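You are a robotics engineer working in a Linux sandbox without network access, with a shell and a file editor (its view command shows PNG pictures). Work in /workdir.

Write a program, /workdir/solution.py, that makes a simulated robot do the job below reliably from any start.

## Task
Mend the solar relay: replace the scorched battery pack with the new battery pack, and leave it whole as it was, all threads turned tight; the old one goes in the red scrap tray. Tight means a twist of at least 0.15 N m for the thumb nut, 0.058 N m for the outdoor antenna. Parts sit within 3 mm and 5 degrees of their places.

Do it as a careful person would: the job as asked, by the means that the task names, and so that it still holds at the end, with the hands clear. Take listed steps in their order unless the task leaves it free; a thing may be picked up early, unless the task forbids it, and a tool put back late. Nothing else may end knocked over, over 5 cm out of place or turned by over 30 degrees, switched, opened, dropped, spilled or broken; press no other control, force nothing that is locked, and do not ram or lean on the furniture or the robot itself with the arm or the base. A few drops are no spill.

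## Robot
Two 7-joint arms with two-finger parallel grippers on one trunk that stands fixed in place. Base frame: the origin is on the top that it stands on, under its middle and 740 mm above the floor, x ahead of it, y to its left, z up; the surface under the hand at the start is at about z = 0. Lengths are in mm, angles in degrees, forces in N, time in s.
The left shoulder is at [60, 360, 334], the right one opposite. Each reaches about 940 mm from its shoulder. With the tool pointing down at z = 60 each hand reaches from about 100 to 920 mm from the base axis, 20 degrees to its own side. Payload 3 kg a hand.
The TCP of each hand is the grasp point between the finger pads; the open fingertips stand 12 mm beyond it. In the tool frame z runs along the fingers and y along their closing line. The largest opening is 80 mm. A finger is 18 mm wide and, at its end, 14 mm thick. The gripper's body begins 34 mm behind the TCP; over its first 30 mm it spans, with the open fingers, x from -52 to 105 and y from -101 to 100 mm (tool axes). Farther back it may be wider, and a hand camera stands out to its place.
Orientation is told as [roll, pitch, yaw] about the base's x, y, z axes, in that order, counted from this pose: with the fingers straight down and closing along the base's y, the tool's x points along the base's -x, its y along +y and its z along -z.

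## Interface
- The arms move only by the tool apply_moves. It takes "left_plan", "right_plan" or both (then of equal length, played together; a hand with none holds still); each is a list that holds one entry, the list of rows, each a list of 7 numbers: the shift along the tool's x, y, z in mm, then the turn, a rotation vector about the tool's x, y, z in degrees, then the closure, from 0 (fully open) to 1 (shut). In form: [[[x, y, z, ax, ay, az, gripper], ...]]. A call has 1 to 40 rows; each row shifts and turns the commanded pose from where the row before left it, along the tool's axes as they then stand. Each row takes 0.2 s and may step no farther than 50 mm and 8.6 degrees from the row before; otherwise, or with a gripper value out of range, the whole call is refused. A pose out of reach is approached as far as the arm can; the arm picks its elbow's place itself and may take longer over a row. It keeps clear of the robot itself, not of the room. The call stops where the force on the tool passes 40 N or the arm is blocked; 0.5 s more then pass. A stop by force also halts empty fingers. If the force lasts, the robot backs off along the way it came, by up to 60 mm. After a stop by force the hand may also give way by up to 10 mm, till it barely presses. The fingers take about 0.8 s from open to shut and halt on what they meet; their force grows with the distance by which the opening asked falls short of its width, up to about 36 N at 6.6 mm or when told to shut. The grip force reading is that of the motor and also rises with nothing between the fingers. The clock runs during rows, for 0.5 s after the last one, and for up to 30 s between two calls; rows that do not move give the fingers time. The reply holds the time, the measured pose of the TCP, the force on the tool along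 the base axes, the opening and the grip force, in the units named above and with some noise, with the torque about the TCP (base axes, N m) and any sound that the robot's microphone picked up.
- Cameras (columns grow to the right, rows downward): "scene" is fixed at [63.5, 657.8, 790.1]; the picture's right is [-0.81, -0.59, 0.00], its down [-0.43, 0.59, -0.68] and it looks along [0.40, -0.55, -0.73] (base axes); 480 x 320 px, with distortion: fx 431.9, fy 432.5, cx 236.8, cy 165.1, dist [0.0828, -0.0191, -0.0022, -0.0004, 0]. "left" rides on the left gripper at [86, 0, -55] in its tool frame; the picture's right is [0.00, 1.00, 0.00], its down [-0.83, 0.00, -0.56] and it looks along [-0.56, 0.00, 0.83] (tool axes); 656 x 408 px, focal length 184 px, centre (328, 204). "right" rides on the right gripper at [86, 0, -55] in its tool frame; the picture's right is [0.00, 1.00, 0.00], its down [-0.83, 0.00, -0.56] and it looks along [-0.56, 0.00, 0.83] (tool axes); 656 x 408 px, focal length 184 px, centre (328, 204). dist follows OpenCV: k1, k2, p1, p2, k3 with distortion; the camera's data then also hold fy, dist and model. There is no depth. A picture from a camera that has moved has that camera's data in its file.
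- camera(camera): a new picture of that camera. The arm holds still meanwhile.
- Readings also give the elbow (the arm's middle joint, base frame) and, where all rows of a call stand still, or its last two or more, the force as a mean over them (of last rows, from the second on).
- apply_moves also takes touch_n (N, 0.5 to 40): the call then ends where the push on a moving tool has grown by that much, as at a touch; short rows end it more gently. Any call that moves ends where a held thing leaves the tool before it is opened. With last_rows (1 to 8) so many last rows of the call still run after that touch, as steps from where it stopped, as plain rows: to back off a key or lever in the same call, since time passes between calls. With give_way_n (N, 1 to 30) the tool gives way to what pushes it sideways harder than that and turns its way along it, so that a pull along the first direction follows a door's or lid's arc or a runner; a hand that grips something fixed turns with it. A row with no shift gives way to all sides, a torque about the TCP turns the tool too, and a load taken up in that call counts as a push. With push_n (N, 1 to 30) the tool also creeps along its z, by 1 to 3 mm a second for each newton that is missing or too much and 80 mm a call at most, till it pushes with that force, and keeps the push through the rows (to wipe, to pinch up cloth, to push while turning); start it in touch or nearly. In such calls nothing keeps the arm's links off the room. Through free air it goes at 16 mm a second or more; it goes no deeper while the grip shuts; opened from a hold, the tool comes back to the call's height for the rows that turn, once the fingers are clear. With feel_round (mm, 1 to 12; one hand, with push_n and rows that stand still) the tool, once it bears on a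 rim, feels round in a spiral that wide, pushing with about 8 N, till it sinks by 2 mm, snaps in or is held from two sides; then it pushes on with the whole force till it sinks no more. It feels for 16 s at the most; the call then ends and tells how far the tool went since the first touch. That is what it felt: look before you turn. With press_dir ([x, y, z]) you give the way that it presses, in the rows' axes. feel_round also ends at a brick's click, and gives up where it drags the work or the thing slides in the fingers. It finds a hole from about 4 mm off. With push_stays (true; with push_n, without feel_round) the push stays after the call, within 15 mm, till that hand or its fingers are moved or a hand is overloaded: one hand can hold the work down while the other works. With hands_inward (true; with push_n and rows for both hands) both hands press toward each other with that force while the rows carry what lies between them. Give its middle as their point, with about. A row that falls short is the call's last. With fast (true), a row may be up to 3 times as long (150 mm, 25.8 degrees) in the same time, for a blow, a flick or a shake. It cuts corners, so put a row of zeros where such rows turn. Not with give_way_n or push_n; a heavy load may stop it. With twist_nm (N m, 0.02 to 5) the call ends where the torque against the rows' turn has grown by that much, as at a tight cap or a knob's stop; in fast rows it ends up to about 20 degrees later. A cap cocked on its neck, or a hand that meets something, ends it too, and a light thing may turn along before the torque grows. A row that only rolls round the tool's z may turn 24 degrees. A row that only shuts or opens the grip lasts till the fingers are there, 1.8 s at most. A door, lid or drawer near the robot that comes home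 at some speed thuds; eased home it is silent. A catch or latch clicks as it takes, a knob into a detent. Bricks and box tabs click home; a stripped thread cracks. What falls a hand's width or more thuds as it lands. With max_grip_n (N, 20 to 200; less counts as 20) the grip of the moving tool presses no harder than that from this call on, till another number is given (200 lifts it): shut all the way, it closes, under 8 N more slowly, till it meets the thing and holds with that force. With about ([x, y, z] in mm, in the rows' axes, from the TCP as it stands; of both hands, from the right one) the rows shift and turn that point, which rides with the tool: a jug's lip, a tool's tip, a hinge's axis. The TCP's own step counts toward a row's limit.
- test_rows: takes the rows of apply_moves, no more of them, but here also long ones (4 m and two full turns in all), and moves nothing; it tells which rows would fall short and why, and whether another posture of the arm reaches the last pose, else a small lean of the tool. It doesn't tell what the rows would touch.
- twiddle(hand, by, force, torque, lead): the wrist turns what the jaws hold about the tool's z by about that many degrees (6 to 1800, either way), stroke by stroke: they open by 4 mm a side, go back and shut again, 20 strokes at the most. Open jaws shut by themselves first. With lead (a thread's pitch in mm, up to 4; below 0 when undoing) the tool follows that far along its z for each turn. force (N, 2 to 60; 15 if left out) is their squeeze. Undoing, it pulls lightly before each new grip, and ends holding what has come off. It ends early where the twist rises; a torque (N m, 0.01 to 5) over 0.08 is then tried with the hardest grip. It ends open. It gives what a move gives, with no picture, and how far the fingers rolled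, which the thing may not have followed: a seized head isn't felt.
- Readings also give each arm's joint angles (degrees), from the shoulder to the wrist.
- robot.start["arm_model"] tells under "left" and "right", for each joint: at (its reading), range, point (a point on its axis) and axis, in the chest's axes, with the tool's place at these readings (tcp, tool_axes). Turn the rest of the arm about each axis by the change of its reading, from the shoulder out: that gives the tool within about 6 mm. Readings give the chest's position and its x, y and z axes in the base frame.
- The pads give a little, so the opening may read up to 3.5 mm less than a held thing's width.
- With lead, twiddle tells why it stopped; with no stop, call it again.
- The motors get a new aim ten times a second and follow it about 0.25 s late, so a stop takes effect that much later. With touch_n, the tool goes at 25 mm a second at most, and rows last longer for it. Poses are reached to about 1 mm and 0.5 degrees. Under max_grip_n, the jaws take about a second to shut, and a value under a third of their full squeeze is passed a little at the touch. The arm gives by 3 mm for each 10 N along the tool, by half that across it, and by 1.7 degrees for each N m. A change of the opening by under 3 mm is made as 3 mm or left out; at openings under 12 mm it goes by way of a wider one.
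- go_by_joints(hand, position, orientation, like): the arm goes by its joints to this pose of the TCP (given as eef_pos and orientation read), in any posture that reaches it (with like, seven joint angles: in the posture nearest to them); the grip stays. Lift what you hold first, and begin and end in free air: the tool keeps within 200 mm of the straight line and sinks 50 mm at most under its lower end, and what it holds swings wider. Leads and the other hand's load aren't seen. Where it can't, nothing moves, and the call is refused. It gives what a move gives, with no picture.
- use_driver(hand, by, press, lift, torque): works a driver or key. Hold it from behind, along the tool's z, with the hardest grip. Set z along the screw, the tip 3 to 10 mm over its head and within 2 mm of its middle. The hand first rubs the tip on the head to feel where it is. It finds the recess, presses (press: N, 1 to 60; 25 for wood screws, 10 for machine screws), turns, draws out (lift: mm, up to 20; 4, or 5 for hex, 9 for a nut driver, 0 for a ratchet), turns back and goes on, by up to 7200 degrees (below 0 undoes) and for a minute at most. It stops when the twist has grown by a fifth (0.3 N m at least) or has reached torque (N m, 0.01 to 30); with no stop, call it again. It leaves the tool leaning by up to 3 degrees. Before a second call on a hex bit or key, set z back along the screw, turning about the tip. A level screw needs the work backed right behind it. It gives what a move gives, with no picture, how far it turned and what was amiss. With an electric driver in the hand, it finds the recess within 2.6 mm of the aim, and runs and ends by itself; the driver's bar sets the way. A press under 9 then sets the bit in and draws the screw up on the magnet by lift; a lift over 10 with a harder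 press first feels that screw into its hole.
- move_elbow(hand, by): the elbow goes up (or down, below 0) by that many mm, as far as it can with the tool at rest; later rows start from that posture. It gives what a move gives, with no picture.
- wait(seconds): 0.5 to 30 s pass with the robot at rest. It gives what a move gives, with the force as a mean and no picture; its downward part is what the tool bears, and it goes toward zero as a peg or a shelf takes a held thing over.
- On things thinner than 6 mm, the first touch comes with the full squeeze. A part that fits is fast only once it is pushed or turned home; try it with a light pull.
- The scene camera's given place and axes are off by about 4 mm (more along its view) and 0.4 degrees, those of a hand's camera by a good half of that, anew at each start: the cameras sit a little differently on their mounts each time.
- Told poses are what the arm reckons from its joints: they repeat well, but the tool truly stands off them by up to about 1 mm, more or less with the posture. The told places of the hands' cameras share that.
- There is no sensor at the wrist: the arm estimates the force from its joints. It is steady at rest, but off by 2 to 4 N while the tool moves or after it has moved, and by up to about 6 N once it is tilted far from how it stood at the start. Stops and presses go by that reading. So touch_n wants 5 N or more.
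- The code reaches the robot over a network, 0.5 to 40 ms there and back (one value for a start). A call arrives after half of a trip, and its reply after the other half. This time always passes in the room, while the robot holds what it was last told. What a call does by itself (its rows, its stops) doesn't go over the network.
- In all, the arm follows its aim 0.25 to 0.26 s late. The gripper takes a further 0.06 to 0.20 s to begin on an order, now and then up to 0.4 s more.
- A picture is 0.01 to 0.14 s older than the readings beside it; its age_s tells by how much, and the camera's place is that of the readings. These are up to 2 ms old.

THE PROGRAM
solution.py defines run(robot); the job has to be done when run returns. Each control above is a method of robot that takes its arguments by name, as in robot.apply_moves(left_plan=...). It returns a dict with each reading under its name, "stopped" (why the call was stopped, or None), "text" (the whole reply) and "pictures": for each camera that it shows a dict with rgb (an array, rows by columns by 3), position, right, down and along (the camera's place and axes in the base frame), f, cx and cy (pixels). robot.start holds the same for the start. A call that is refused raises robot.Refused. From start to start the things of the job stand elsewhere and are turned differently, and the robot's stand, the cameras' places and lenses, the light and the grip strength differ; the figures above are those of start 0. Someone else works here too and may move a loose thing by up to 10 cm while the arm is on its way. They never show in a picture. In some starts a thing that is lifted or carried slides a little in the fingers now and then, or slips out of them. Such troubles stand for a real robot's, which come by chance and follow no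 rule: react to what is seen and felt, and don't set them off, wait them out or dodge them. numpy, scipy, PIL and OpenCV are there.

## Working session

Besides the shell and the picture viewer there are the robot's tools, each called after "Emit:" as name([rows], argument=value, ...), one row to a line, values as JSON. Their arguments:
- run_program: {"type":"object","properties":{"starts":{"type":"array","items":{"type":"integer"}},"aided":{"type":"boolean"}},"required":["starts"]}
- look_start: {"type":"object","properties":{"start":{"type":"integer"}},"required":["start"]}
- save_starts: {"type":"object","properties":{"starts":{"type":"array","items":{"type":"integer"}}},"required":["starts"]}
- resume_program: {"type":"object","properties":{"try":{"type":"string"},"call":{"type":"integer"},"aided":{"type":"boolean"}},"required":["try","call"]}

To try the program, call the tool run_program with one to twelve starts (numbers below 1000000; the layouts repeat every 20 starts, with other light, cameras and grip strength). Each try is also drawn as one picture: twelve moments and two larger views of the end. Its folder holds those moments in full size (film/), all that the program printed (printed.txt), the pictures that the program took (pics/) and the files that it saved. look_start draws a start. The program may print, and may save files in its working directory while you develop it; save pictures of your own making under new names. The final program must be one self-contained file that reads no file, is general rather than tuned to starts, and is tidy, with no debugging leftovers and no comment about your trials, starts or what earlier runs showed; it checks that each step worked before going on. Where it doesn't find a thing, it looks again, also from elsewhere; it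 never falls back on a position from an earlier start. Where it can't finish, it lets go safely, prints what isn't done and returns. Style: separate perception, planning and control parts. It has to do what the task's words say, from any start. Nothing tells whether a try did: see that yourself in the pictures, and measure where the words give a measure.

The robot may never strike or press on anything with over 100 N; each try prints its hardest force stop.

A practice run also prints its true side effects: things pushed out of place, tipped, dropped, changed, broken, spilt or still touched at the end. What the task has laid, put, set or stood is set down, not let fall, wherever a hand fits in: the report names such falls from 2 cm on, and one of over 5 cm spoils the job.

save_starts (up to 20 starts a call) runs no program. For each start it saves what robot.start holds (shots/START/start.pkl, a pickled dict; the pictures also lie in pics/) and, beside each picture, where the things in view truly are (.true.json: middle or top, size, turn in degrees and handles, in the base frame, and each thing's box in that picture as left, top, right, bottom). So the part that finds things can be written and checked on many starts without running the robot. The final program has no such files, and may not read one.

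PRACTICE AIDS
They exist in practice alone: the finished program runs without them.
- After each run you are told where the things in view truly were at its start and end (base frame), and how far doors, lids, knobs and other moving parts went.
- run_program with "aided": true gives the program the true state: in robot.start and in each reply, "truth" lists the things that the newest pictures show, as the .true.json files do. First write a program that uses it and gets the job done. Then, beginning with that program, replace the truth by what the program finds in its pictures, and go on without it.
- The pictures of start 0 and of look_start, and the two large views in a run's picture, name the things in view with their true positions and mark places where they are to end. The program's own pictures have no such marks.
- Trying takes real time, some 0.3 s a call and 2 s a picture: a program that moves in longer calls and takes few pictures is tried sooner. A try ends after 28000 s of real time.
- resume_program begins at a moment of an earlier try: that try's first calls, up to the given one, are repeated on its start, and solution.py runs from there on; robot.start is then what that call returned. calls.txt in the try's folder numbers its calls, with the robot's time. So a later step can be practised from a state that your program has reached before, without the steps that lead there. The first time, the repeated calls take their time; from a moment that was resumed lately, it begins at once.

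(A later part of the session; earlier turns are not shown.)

```bash
cd /workdir; wc -l src/*.py; cat build.sh; cat src/26_scene.py
```

```text
    37 src/00_head.py
   159 src/10_geometry.py
    40 src/15_models.py
   104 src/17_parts.py
   268 src/20_vision.py
   156 src/22_search.py
    79 src/24_table.py
   248 src/26_scene.py
   469 src/30_planning.py
   186 src/40_control.py
   524 src/50_job.py
  2270 total
#!/bin/sh
# ./build.sh dev | final
cd /workdir
if [ "$1" = final ]; then cat src/*.py | grep -v '# DEV$' > solution.py; else cat src/*.py dev/wrap.py > solution.py; fi
python3 -m py_compile solution.py && wc -l solution.py
FOUND, FAINT = 0.3, 0.21
TIPS = [(0, 0, 0), (22, 0, 0), (-22, 0, 0), (0, 22, 0), (0, -22, 0), (0, 45, 0), (0, -45, 0)]


def settled(part, pose, floor):
    """The pose in which a part comes to rest on a floor if it is let go a little tipped."""
    way = part.ways[part.way_of(pose)]
    yaw = Pose(pose.R @ way.T).yaw
    return Pose.flat(*(pose @ part.model.centre)[:2], floor, yaw) @ resting(part.model, way)


def is_sure(fit):
    return fit.quality > 0.5 or (fit.quality > FOUND and fit.edges > 0.7)


class Scene:
    """What is believed to be where; pictures keep it up to date."""

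    def __init__(self):
        self.wood = self.around = self.leaflet = None
        self.missed = []
        self.base, self.tray = Thing("relay", BASE, Pose()), Thing("tray", TRAY, Pose())
        self.parts = relay_parts()
        self.old_pack, self.new_pack = self.parts[-2:]
        self.new_pack.where = "table"
        self.place_relay(Pose())

    def relay(self):
        """The base with the parts on it, the one that shows most first."""
        fitted = [part for part in self.parts if part.where == "relay"]
        return sorted([self.base, *fitted], key=lambda thing: thing.model is not COVER)

    def strays(self):
        return [part for part in self.parts if part.where == "astray"]

    def lies_on_relay(self, part):
        return (np.abs(self.base.pose.inverse() @ part.pose @ part.model.skin) < (92, 50, 200)).all(1).any()

    def things(self, *without):
        everything = [self.leaflet, self.tray, self.base, *[part for part in self.parts if part.where]]
        return [thing for thing in everything if thing not in without]

    @contextlib.contextmanager
    def without(self, parts):
        """The scene as it would be with these parts gone."""
        places = [part.where for part in parts]
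        for part in parts:
            part.where = None
        yield
        for part, where in zip(parts, places):
            part.where = where

    def heights(self, *without):
        return height_map(self.things(*without), self.around)

    def place_relay(self, pose):
        self.base.pose = Pose.flat(*pose.t[:2], 0, pose.yaw)
        for part in self.parts:
            if part.where == "relay":
                part.pose = self.base.pose @ part.slot

    def update(self, body, fit):
        """Take over the place and yaw that a fit gives a resting body."""
        thing, period = body[0], body[0].model.period
        if self.base in body:
            self.place_relay(fit.things[body.index(self.base)].pose)
        elif 1 < thing.pose.tilt < 179:
            thing.pose = fit.pose
        else:
            turned = wrap(fit.pose.yaw - thing.pose.yaw, period) if period else 0
            thing.pose = Pose(turn([0, 0, turned]) @ thing.pose.R, (*fit.pose.t[:2], thing.pose.t[2]))

    def survey(self, views):
        """Find everything in pictures of the whole table. False if something is missing."""
        self.wood = bare_wood(views)
        self.leaflet = find_leaflet(self.wood, views)
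        if self.leaflet is None:
            return False
        self.around = surroundings(self.wood)
        relay, mount, middle = self.relay(), views[0].mount, np.array([400, 50])
        trials = []
        for fit in search(relay, views, [self.leaflet], middle, 520):
            mount.error = Pose()
            trials.append((fit_mount(fit.things, views, [self.leaflet]), mount.error))
        fit, mount.error = max(trials, key=lambda trial: trial[0].quality, default=(None, Pose()))
        log("survey", [round(float(f.quality), 2) for f, _ in trials], mount.vector())  # DEV
        if fit is None or fit.quality < FOUND:
            return False
        self.update(relay, fit)
        self.leaflet = fit_pose([self.leaflet], views, relay).things[0]
        known = [self.leaflet, *relay]
        for thing in (self.tray, self.new_pack):
            fits = search([thing], views, known, middle, 520)
            log("survey", thing.name, [round(float(f.quality), 2) for f in fits])  # DEV
            if not fits or fits[0].quality < FOUND:
                return False
            self.update([thing], fits[0])
            known.append(thing)
        return True

    def calibrate(self, views):
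        """Fit a camera's mount and the relay's pose together."""
        relay = self.relay()
        fit = fit_mount(relay, views, self.things(*relay))
        log("calibrate", fit.quality, views[0].mount.vector())  # DEV
        views[0].mount.known = fit.quality > 0.55
        if views[0].mount.known:
            self.update(relay, fit)
        return views[0].mount.known

    def follow(self, thing, views, span=130, least=FOUND):
        """Bring a resting thing's pose up to date, searching if it has been moved. False if it isn't seen."""
        body = self.relay() if thing in self.relay() else [thing]
        others = self.things(*body)
        fit = fit_pose(body, views, others, STILL)
        if not is_sure(fit) and span and thing.pose.tilt < 1:
            log("  weak", thing.name, fit.quality)  # DEV
            yaws = thing.pose.yaw + np.arange(-90, 90, 10)
            found = best(fit, *search(body, views, others, body[0].pose.t, span, yaws=yaws))
            fit = found if found.quality > 1.3 * fit.quality else fit
        if thing not in self.relay() and thing.model.period == 360 and thing.pose.tilt < 1:
            fit = best(fit, fit_pose(turned_round(fit.things), views, others))
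        report("follow", body[0].name, fit, body[0])  # DEV
        if fit.quality < least:
            return False
        self.update(body, fit)
        return True

    def follow_thread(self, part, view):
        """Follow the relay while the hand is at a threaded part. Returns by how much it has turned about that."""
        body, yaw = [part, *[thing for thing in self.relay() if thing is not part]], self.base.pose.yaw
        axis = Pose.flat(*part.pose.t[:2])
        moves = [axis @ Pose.flat(0, 0, 0, angle) @ axis.inverse() for angle in range(-24, 25, 8)]
        fit = best(*[fit_pose([thing.at(move @ thing.pose) for thing in body], [view], self.things(*body), STILL)
                     for move in moves])
        report("thread", part.name, fit, part)  # DEV
        if fit.quality < FOUND:
            raise Lost("the relay is not where it was")
        self.update(body, fit)
        return abs(wrap(self.base.pose.yaw - yaw))

    def is_hidden(self, thing, view):
        """Whether other things stand between the camera and the place where a loose thing should be."""
        return thing not in self.relay() and len(outline(view, [thing], self.things(thing))[0]) < 12

    def is_unmoved(self, part, view):
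        """Whether a part between the open jaws, where it shows poorly in their shadow, is still as believed."""
        before = part.pose.t
        seen = self.is_hidden(part, view) or self.follow(part, [view], 0, FOUND / 2)
        return seen and np.linalg.norm(part.pose.t - before) < 2.5

    def review(self, views, missing):
        """Update all resting things that these pictures show well, but for a missing one. Note parts that are gone."""
        for thing in [self.base, self.tray, *[part for part in self.parts if part.where == "table"]]:
            if thing is not missing and sum(np.linalg.norm(view.camera.t - thing.centre) < 380
                                            and view.contains(view.project(thing.centre), 30) for view in views) > 1:
                if not self.follow(thing, views) and thing in self.parts and thing not in self.missed:
                    self.missed.append(thing)

    def follow_held(self, part, view):
        """Measure how a part sits in the fingers; it is left as believed where the picture doesn't tell."""
        others, axes = self.things(part), view.hand.pose.R
        spread = IN_HAND if part.model.period else ROUND_IN_HAND
        fit = fit_pose([part], [view], others, spread, axes)
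        if fit.edges < 0.65:
            log("  weak held", part.name, fit.quality, fit.edges)  # DEV
            lower = [part.at(part.pose.shifted(z=-z)) for z in (4, 8, 13)]
            slid = best(*[fit_pose([guess], [view], others, spread, axes) for guess in lower])
            fit = slid if slid.quality > 1.2 * fit.quality else fit
        report("held", part.name, fit, part)  # DEV
        if fit.edges > 0.5 and fit.area > 0.3:
            part.pose = fit.pose

    def locate(self, part, views, middle, span, least=FAINT):
        """Find a part however it has come to lie: in its slot, on something level or propped up. False if unseen."""
        others = self.things(part)
        surface = np.max([tops(thing) for thing in others if thing is not self.leaflet], axis=0)
        props = grown(surface, part.model.radius)

        def on_surface(places):
            return places + np.outer(cell_values(surface, places), (0, 0, 1))

        def on_props(places):
            return np.vstack([places[cell_values(props, places) > z] + (0, 0, z) for z in range(0, 80, 8)])

        def rate(fits):
            """Of poses that fit alike, those that are borne, level and upright are the likelier."""
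            for fit in fits:
                tipped = min(abs(fit.pose.tilt - Pose(way).tilt) for way in part.ways) > 1.5
                fit.quality *= plausibility(fit.things[0], surface) * 0.9 ** (tipped + (fit.pose.tilt > 45))
            return sorted(fits, key=lambda fit: -fit.quality)

        ways = [resting(part.model, way) for way in part.ways]
        tries = round(4 + 90 / part.model.radius)
        fits = rate(search([part], views, others, middle, span, ways, on_surface, tries=tries))
        guesses = [fit.things for fit in fits[:4]] + ([[part]] if part.where else [])
        fits += rate([fit_pose(guess, views, others, FREE) for guess in guesses])
        for yaw in (0, 180):
            home = self.base.pose @ part.slot @ Pose.flat(0, 0, part.turns * PITCH, yaw)
            fits.append(fit_pose([part.at(home)], views, others, SEATED))
        if best(*fits).quality < 0.5 and len(on_props(square(middle, span, 8))):
            ways = [resting(part.model, turn(tip) @ way) for way in part.ways for tip in TIPS]
            fits += rate(search([part], views, others, middle, span, ways, on_props, FREE))
        fit = best(*fits)
        log("  cands", *[f"{f.quality:.2f}@{f.things[0].centre.round().astype(int).tolist()}t{f.pose.tilt:.0f}" for f in sorted(fits, key=lambda f: -f.quality)[:4]])  # DEV
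        report("locate", part.name, fit, part)  # DEV
        if fit.quality < least:
            return False
        self.settle(part, fit.pose)
        return True

    def settle(self, part, pose):
        """Note a part's pose, turned as little as its symmetry allows, and tell from it where the part is."""
        if part.model.period == 180:
            pose = min(pose, pose @ Pose.flat(0, 0, 0, 180), key=lambda p: -p.R[:, 0] @ part.pose.R[:, 0])
        elif not part.model.period and 3 < pose.tilt < 177:
            if part.model is SLEEVE and pose.tilt > 90:
                pose = flipped(pose)
            pose = pose @ Pose.flat(0, 0, 0, math.degrees(math.atan2(-pose.R[2, 1], -pose.R[2, 0])))
        in_slot = (self.base.pose @ part.slot).inverse() @ pose
        in_tray = self.tray.pose.inverse() @ pose @ part.model.centre
        turned = abs(wrap(in_slot.yaw, 180)) if part.model.period else 0
        level = settled(part, pose, 0)
        if np.linalg.norm(in_slot.t[:2]) < 3.5 and max(in_slot.tilt, turned) < 6 and pose.t[2] < STUD_TOP:
            part.where = "studs"
        elif part is self.old_pack and (np.abs(in_tray) < (62, 42, 26)).all() and abs(wrap(pose.tilt, 90)) < 12:
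            part.where = "tray"
        elif abs(level.tilt - pose.tilt) < 4 and abs((level.t - pose.t)[2]) < 2.2:
            part.where, pose = "table" if level.tilt < 1 else "astray", level
        else:
            part.where = "astray"
        part.pose = pose
        log("  settled", part.where, pose.t, pose.tilt)  # DEV

    def is_seated(self, part, views):
        fit = fit_pose([part], views, self.things(part), SEATED, reaches=(4, 3, 2, 2))
        report("seated", part.name, fit, part)  # DEV
        turned = abs(fit.move.yaw) if part.model.period else 0
        return (fit.quality > FOUND and np.linalg.norm(fit.pose.t - part.pose.t) < 2.5
                and max(turned, fit.pose.tilt) < 4)

    def relay_is_flat(self, view):
        relay = self.relay()
        fit = fit_pose(relay, [view], self.things(*relay), LIFTED)
        report("flat", relay[0].name, fit, relay[0])  # DEV
        return fit.quality > FOUND and fit.pose.tilt < 1.5 and fit.pose.t[2] - relay[0].pose.t[2] < 2
```

```bash
cd /workdir; cat src/50_job.py
```

```text
# =============================================================================
# Job
# =============================================================================

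LOOKOUTS = [[(400, -120, 340, -55), (400, 0, 340, 0), (400, 150, 340, 80), (330, 0, 340, 190)],
            [(460, 200, 330, 140), (300, 180, 330, 30), (330, -60, 330, -40), (480, -200, 330, 110)]]
SEARCH_PLACES = [(380, 0), (330, 280), (330, -280), (560, 250), (560, -250)]
PROBES = [(0, 0), (0, 0), (-1.2, 0), (1.2, 0), (0, 1), (0, -1), (-2.5, 0), (2.5, 0)]


class Job:
    def __init__(self, robot):
        self.arms = [Arm(robot, "left"), Arm(robot, "right")]
        self.arm = self.main = self.helper = None
        self.scene = Scene()
        self.load = self.grip = None

    # ----- getting about -----

    def go(self, goal, clearance=0.0, then=None):
        """Travel to a stance, or as far above it as the things below demand, if the arm can go on to `then`."""
        if self.arm.swivel > 90 and not self.load:
            self.straighten()
        if not self.try_ways(goal, clearance, then):
            log("   way refused")  # DEV
            self.straighten()
            if not self.try_ways(goal, clearance, then):
                self.arm.reach.refused.append(goal if then is None else then)
                raise Retry("the arm finds no way")

    def try_ways(self, goal, clearance=0.0, then=None):
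        arm, heights = self.arm, self.scene.heights(self.load)
        points = hand_points(round(max(arm.width, arm.opening)), 0)
        floor = max(130, min(arm.stance[2], goal[2]))
        if self.load:
            points = np.vstack([points, self.grip.pose.inverse() @ self.load.model.corners,
                                self.grip.pose.inverse() @ footprint(self.load.model)])
            floor = 28 - (points @ tool_pose(goal).R[2]).min()
        goal = changed(goal, z=goal[2] + max(0, clearance - slack(heights, goal, points)))
        arm.raise_elbow()
        for way in routes(arm.reach, arm.stance, goal, heights, points, floor):
            if arm.can_follow(way + ([] if then is None else between(goal, then, 25))):
                arm.travel(way)
                return True
        return False

    def straighten(self):
        """Bring the arm into its usual posture, in the middle of its reach."""
        arm = self.arm
        place = arm.reach.place_at(500, np.clip(arm.reach.bearing(arm.stance), *sorted(arm.reach.open_side)))
        if not self.try_ways(upright(*place, 200, arm.reach.yaw_at(place, -45)), 70):
            arm.play(between(arm.stance, changed(arm.stance, z=max(250, arm.stance[2])), 20))
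        if arm.swivel > 45 and arm.stance[2] > 100:
            arm.unswivel()

    def use(self, arm):
        """Let this arm work and the other rest."""
        if arm is not self.arm:
            self.go(self.arm.reach.rest)
            self.arm.raise_elbow()
            self.arm = arm
        if not arm.mount.known:
            self.calibrate()

    # ----- looking -----

    def look(self):
        if self.load:
            self.load.pose = self.arm.measured @ self.grip.pose.inverse()
        view = self.arm.look()
        snapshot(self, view)  # DEV
        return view

    def look_round(self, place, heights, wrists=(-165, -45, 75)):
        """Pictures of a place from several sides, as far as the arm can take them."""
        reach, views = self.arm.reach, []
        place = reach.nearest(place)
        wrists = sorted(wrists, reverse=bool(reach.wrist(self.arm.stance) > -45))
        for wrist, z in zip(wrists, itertools.cycle(heights)):
            with contextlib.suppress(Retry):
                self.go(upright(*place, z, reach.yaw_at(place, wrist)), 25)
                views.append(self.look())
        return views or [self.look()]

    def survey(self):
        left, self.arm = self.arms
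        for arm in self.arms:
            arm.rise(360, 40)
        left.move(left.reach.rest)
        views = []
        for lookouts in LOOKOUTS:
            for lookout in lookouts:
                self.arm.move(upright(*lookout))
                views.append(self.look())
            if self.scene.survey(views):
                return
        raise Trouble("relay, new pack, tray and leaflet were not all found")

    def calibrate(self):
        """Look at the relay from all sides to learn how the camera sits."""
        for _ in range(3):
            views = self.look_round(self.scene.base.centre, (300, 205), (-180, -90, 0, 90))
            if self.scene.calibrate(views):
                return
            self.arm.mount.error = Pose()
            self.scene.follow(self.scene.base, views, 200)
        raise Trouble("the relay does not look as it should")

    def find(self, thing, near):
        """Look for a thing round a place and then all over the table."""
        scene, is_loose = self.scene, thing in self.scene.parts and thing.where != "relay"
        for least, place in itertools.product((FOUND, FAINT), [near, *SEARCH_PLACES]):
            views = self.look_round(place, (210,))
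            scene.review(views, thing)
            if self.spot(thing, views, place, least) if is_loose else scene.follow(thing, views, 260):
                return
        raise Trouble(f"the {thing.name} is not to be found")

    def spot(self, part, views, place, least):
        """Find a loose part in pictures of a place. A close look has to bear out what is found."""
        scene, believed = self.scene, (part.where, part.pose)
        if scene.locate(part, views, place, 260):
            if scene.locate(part, self.look_round(part.centre, (part.centre[2] + 90,)), part.centre, 40, least):
                return True
        part.where, part.pose = believed
        return False

    def see(self, thing, view):
        """Update a thing from a picture; if it has gone from its place, find it and plan anew.

        A close picture shows too little of a large thing to tell where it has gone.
        """
        before, least = thing.pose, FOUND / 2 if thing in self.scene.strays() else FOUND
        seen = self.scene.is_hidden(thing, view) or self.scene.follow(thing, [view], least=least)
        moved = np.linalg.norm(thing.pose.t - before.t) > 12 or abs((thing.pose @ before.inverse()).yaw) > 12
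        if not seen or (moved and thing in (self.scene.tray, *self.scene.relay())):
            self.find(thing, thing.centre)
        if moved or not seen:
            raise Retry(f"the {thing.name} has been moved")

    # ----- taking -----

    def pick(self, part, stance, grip):
        arm, in_slot = self.arm, part.where in ("relay", "studs")
        if in_slot and part.turns:
            stance = changed(stance, yaw=self.sweep(part, stance)[0])
        on_part = part.pose.inverse() @ tool_pose(stance)
        arm.opening = grip.opening
        self.go(backed(stance, 45), 15, stance)
        self.see(part, self.look())
        stance = stance_of(part.pose @ on_part, stance[3])
        ready = backed(stance, 45)
        arm.move(ready)
        touched = arm.play(between(ready, stance, 5), touch_n=7)
        if touched and np.linalg.norm(arm.measured.t - stance[:3]) > (5 if part.where == "astray" else 2.5):
            log("   pick blocked", arm.measured.t - stance[:3])  # DEV
            arm.reach.refused.append(stance)
        elif part.where == "astray" or self.scene.is_unmoved(part, self.look()):
            arm.grip(0)
            if abs(arm.width - grip.width) < 2.5:
                return self.take_up(part, grip)
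            log("   pick missed", arm.width)  # DEV
            arm.grip(grip.opening)
        arm.move(ready, 15)
        if part.where == "astray":
            self.find(part, part.centre)
        raise Retry(f"the {part.name} was not gripped")

    def take_up(self, part, grip):
        """Free a gripped part from where it is."""
        arm, where = self.arm, part.where
        if where in ("relay", "studs") and part.turns:
            self.unscrew(part)
        self.load, self.grip, part.where = part, grip, "hand"
        if where in ("relay", "studs"):
            arm.rise(STUD_TOP + part.height + 12, 12)
        elif where == "astray":
            arm.rise(arm.stance[2] + 25, 8)

    def sweep(self, part, stance):
        """The widest span of yaws through which the hand can turn at a stance."""
        reach, planner = self.arm.reach, self.planner(part, "table")
        spans = [[]]
        for yaw in sorted(reach.yaw_at(stance, np.linspace(reach.WRIST[0] + 3, reach.WRIST[1] - 3, 30))):
            if planner.stance(reach, tool_pose(changed(stance, yaw=yaw)), planner.round_relay, part.opening) is None:
                spans.append([])
            else:
                spans[-1].append(yaw)
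        span = max(spans, key=len)
        if len(span) < 5:
            raise Trouble(f"there is no room to turn the {part.name}")
        return span[0], span[-1]

    def unscrew(self, part):
        """Turn the gripped part off its thread, and see that the relay stays behind when it is raised."""
        arm, scene, where = self.arm, self.scene, part.where
        sweep = self.sweep(part, arm.stance)
        if where == "relay":
            arm.roll(-25, PITCH, 5)
            angles = [370 * part.turns + 130, 360, 360]
        else:
            angles = [0] + [360] * (part.turns + 2)
        for angle in angles:
            if scene.follow_thread(part, self.look()) > 15:
                raise Trouble(f"the relay turns along with the {part.name}")
            arm.wind(-angle, sweep, part.opening)
            low = arm.stance
            arm.rise(low[2] + 6, 2)
            part.where = None
            flat = scene.relay_is_flat(self.look())
            part.where = where
            if flat:
                return
            arm.move(low, 2)
        raise Trouble(f"the {part.name} does not come off")

    # ----- putting -----

    def aim(self, part, host, place, yaw):
        """Look how the part is held and where its host is; returns the stance for the part's place on the host."""
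        view = self.look()
        if abs(self.arm.width - self.grip.width) > 4:
            raise Lost(f"the {part.name} is no longer between the jaws")
        self.scene.follow_held(part, view)
        grip = self.grip
        self.grip = Grip(part.pose.inverse() @ view.hand.pose, grip.opening, grip.width, grip.proper)
        log("   in hand", self.grip.pose.inverse().t, stance_of(self.grip.pose, 0)[3:])  # DEV
        if host:
            self.see(host, view)
        return stance_of((host.pose @ place if host else place) @ self.grip.pose, yaw)

    def let_go(self, part, pose, where):
        part.pose, part.where, self.load = pose, where, None
        self.arm.grip(min(80, self.grip.width + 8))

    def lay(self, part, where, stance, target):
        """Set the held part down on the table or in the tray."""
        arm, scene = self.arm, self.scene
        host = scene.tray if where == "tray" else None
        place = host.pose.inverse() @ target if host else target
        self.go(stance, 120 if host else 25, stance)
        top = arm.stance[2]
        for _ in range(2):
            stance = self.aim(part, host, place, stance[3])
            arm.move(changed(stance, z=top))
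            touched = arm.feel_down([(stance[2] + 6, 5), (stance[2] - 10, 1.5)], 5)
            log("   touch", touched, arm.measured.t[2] - stance[2])  # DEV
            if touched and arm.measured.t[2] < stance[2] + 4.5:
                break
            arm.rise(top)
        else:
            arm.reach.refused.append(stance)
            scene.review(self.look_round(target.t, (210,)), part)
            raise Retry(f"the {part.name} does not come down where it should")
        pose = settled(part, tool_pose(stance) @ self.grip.pose.inverse(), TRAY_FLOOR if host else 0)
        self.let_go(part, pose, where if host or pose.tilt < 1 else "astray")
        arm.move(backed(arm.stance, 45), 20)
        self.see(part, self.look())
        scene.settle(part, part.pose)

    def fit(self, part, stance, target):
        """Put the held part into its slot in the relay."""
        arm, scene = self.arm, self.scene
        place = scene.base.pose.inverse() @ target
        over = STUD_TOP + 12 - part.slot.t[2]
        self.go(changed(stance, z=stance[2] + over), 0, stance)
        arm.heard = ""
        for aside in PROBES:
            stance = self.aim(part, scene.base, place, stance[3])
            stance[:2] += tool_pose(stance).R[:2, :2] @ aside
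            arm.move(changed(stance, z=stance[2] + over - 6))
            seat = stance[2] + part.turns * PITCH
            entry = stance[2] + (10 if part.model is COVER else over - 12)
            legs = [(entry + 4, 5), (max(entry - 4, seat + 5), 2), (seat + 5, 5), (seat - 6, 1.5)]
            touched = arm.feel_down(legs, 10 if part is scene.new_pack else 5 if part.turns else 6)
            log("   touch", touched, arm.measured.t[2] - seat, arm.measured.t - stance[:3])  # DEV
            if touched and arm.measured.t[2] < seat + 2.2:
                break
            arm.rise(stance[2] + over, 8)
        else:
            self.grip.proper = False
            scene.review(self.look_round(scene.base.centre, (250,)), part)
            raise Retry(f"the {part.name} does not go into its slot")
        if part is scene.new_pack and not self.snap_in():
            arm.rise(stance[2] + over, 8)
            raise Retry(f"the {part.name} does not snap in")
        if part.turns:
            self.screw_on(part)
        self.let_go(part, scene.base.pose @ part.slot, "relay")
        arm.rise(max(STUD_TOP, part.pose.t[2] + part.model.height) + 25, 12)
        self.check_seat(part)

    def snap_in(self):
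        """Press the held pack down. True if it is heard to snap home."""
        arm = self.arm
        for force in (22, 9):
            if "snap" not in arm.heard:
                arm.feel_down([(arm.stance[2] - 14, 1)], force)
        log("   snap", arm.heard)  # DEV
        arm.move(changed(arm.stance, z=arm.measured.t[2]), 2)
        return "snap" in arm.heard

    def check_seat(self, part):
        scene = self.scene
        for views in (lambda: [self.look()], lambda: self.look_round(part.centre, (part.centre[2] + 110,))):
            views = views()
            if scene.follow(scene.base, views) and scene.is_seated(part, views):
                return
        log("NOT SEATED", part.name)  # DEV
        part.where = None
        self.find(part, part.centre)
        raise Retry(f"the {part.name} is not seated")

    def centre_on(self, part, turns_left):
        """With open jaws, look where the relay has drifted and get over the part again. Returns the drift in yaw."""
        arm, base = self.arm, self.scene.base
        place = part.slot.shifted(z=turns_left * PITCH)
        arm.grip(part.opening)
        part.pose = base.pose @ place
        drift = self.scene.follow_thread(part, self.look())
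        arm.move(upright(*base.pose @ place @ (0, 0, part.height), arm.stance[3]), 3)
        return drift

    def screw_on(self, part):
        """Run the part down its thread by long strokes, and tighten it by feel."""
        arm, scene = self.arm, self.scene
        arm.turn_about((scene.base.pose @ part.slot).t, 80)
        self.let_go(part, scene.base.pose @ part.slot, None)
        left = 360 * (part.turns - 0.6) - 80
        while self.centre_on(part, 0.6 + left / 360) < 8 and left > 1:
            left = arm.wind(left, self.sweep(part, arm.stance), part.opening, twist_nm=0.24)
        self.tighten(part)

    def tighten(self, part):
        """Turn the part till the twist rises, then a little at a time, till the twist that it takes is proved.

        That takes one reading well over the mark or two just over it; a reading falls short where the pads slip.
        """
        arm, twists = self.arm, [0]
        for _ in range(8):
            arm.roll(arm.stance[3] - np.mean(self.sweep(part, arm.stance)))
            if twists[-1] > 0.3 * part.torque or arm.twiddle(700, part.torque + 0.03):
                twists.append(arm.try_twist(11, part.opening))
                log("   twist", part.name, arm.reply["clock"], len(twists) - 1, twists[-1])  # DEV
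                if max(twists) > part.torque + 0.05 or sorted(twists)[-2] > part.torque:
                    return
            self.centre_on(part, 0)
        raise Trouble(f"the {part.name} could not be proved tight")

    # ----- the repair -----

    def planner(self, part, goal):
        return Planner(self.scene, part, goal, self.main.reach, self.helper.reach)

    def choose_arms(self):
        def drawback(arm):
            reach, scene = arm.reach, self.scene
            relay, *others = [reach.distance(thing.centre) for thing in (scene.base, scene.new_pack, scene.tray)]
            return (max(0, 400 - relay, relay - 680) / 10 + abs(relay - 520) / 500
                    + sum(not reach.NEAR + 15 < distance < reach.FAR - 15 for distance in others))

        self.main, self.helper = sorted(self.arms, key=drawback)

    def make_room(self, part, goal):
        """Move a laid part that keeps the hand from gripping this one."""
        near = [other for other in self.scene.parts if other is not part and other.where in ("table", "astray")
                and np.linalg.norm(other.centre - part.centre) < 170 + other.model.radius]
        near.sort(key=lambda other: np.linalg.norm(other.centre - part.centre) - other.model.radius)
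        for count in range(1, len(near) + 1):
            with self.scene.without(near[:count]):
                helps = self.planner(part, goal).pick(self.arm.stance)
            for other in near[:count][::-1] if helps else ():
                if self.planner(other, "table").pick(self.arm.stance):
                    return self.bring(other, "table", 6)
        self.shove(part, goal)

    def shove(self, part, goal):
        """Push a part out of a corner with the shut fingers."""
        push = part.where in ("table", "astray") and self.planner(part, goal).shove(self.arm.stance)
        if not push:
            raise Trouble(f"there is no way to grip the {part.name}")
        reach, first, last = push
        log("  plan shove", first, last)  # DEV
        self.use(self.main if reach is self.main.reach else self.helper)
        arm = self.arm
        arm.opening = 0
        self.go(backed(first, 45), 15, first)
        self.see(part, self.look())
        arm.move(backed(first, 45))
        if arm.play(between(arm.stance, first, 5), touch_n=7) or arm.play(between(first, last, 4), touch_n=6):
            reach.refused.append(first)
        arm.move(np.r_[arm.stance[:3] - 4 * unit(last - first)[:3], arm.stance[3:]])
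        arm.move(backed(arm.stance, 45), 15)
        arm.grip(part.opening)
        part.where = None
        self.find(part, last)

    def tidy(self, part, goal):
        """Look for parts that have gone from their places. Before fitting, take away what has fallen on the relay."""
        scene = self.scene
        while scene.missed:
            other = scene.missed.pop()
            self.spot(other, self.look_round(other.centre, (210,)), other.centre, FOUND)
        for other in scene.strays() if goal == "relay" else ():
            if other is not part and other.where == "astray" and scene.lies_on_relay(other):
                self.bring(other, "table", 12)

    def advance(self, part, goal):
        """Take the part up or put it down. True once it has been put at its goal."""
        if not self.load:
            self.tidy(part, goal)
            choice = self.planner(part, goal).pick(self.arm.stance)
            if choice is None:
                self.make_room(part, goal)
                return False
            reach, stance, grip = choice
            log("  plan pick", part.where, reach is self.main.reach, stance, grip.cost, grip.width)  # DEV
            self.use(self.main if reach is self.main.reach else self.helper)
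            self.pick(part, stance, grip)
            return False
        reach = self.arm.reach
        wrist = -45 + 60 * reach.sign if goal == "relay" and part.turns else reach.wrist(self.arm.stance)
        choice = self.planner(part, goal).put(reach, self.grip, wrist)
        if choice is None:
            raise Trouble(f"there is no place for the {part.name}")
        where, stance, target = choice
        log("  plan put", where, stance, target.tilt)  # DEV
        if where == "relay":
            self.fit(part, stance, target)
        else:
            self.lay(part, where, stance, target)
        return part.where == goal

    def bring(self, part, goal, moves=24):
        """Get a part to the relay, the tray or a free spot on the table."""
        for arm in self.arms:
            arm.reach.refused = []
        mishap, setback = None, "it took too many moves"
        for _ in range(moves):
            try:
                if mishap:
                    self.recover(part, mishap)
                    mishap = None
                if part.where == goal == "tray" or self.advance(part, goal):
                    return
            except Retry as exception:
                log("RETRY", exception)  # DEV
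                setback = exception
            except (Lost, Blocked) as exception:
                log(type(exception).__name__.upper(), part.name, exception)  # DEV
                mishap = setback = exception
        raise Trouble(f"the {part.name} could not be brought to the {goal} ({setback})")

    def recover(self, part, mishap):
        """After a part has slipped out or the arm has run into something, see how things lie."""
        arm, near = self.arm, self.arm.stance[:3]
        if isinstance(mishap, Lost):
            if self.load:
                part.pose = arm.measured @ self.grip.pose.inverse()
            self.load = part.where = None
            arm.grip(part.opening)
        with contextlib.suppress(Blocked):
            arm.rise(min(near[2] + 60, 260))
        if part.where is None:
            self.find(part, near)
        else:
            self.scene.review(self.look_round(near, (210,)), self.load)

    def mend(self):
        scene = self.scene
        self.survey()
        self.choose_arms()
        self.use(self.main)
        in_the_way = scene.parts[:-2]
        for part in in_the_way:
            self.bring(part, "table")
        self.bring(scene.old_pack, "tray")
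        for part in [scene.new_pack, *reversed(in_the_way)]:
            self.bring(part, "relay")
        self.inspect()

    def inspect(self):
        """Look the closed relay over."""
        scene = self.scene
        views = self.look_round(scene.base.centre, (230,))
        if not scene.follow(scene.base, views):
            raise Trouble("the relay does not look as it should")
        for part in scene.parts:
            if (part.turns or part.model is COVER) and not scene.is_seated(part, views):
                raise Trouble(f"the {part.name} is not in its place")

    def withdraw(self):
        """Set down whatever is held, let go and take the hand away."""
        with contextlib.suppress(Trouble):
            if self.load:
                self.bring(self.load, "table", 4)
        with contextlib.suppress(Trouble):
            if self.load:
                self.arm.feel_down([(13, 4)], 6)
        with contextlib.suppress(Trouble):
            if not self.arm.opening:
                self.load = None
                self.arm.grip(min(80, self.arm.width + 8))
                self.arm.move(backed(self.arm.stance, 30), 15)
            if self.scene.leaflet:
                self.go(self.arm.reach.rest)

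    def undone(self):
        """What is not where it should end."""
        return [f"the {part.name} is not {'in the tray' if goal == 'tray' else 'known to be fitted'}"
                for part in self.scene.parts
                for goal in ["tray" if part is self.scene.old_pack else "relay"] if part.where != goal]


def run(robot):
    job = Job(robot)
    try:
        job.mend()
        print("The relay is mended.")
    except (Trouble, robot.Refused) as trouble:
        print("Not done:", "; ".join([str(trouble), *job.undone()]))
        log("TROUBLE", str(trouble))  # DEV
    with contextlib.suppress(robot.Refused):
        job.withdraw()
```

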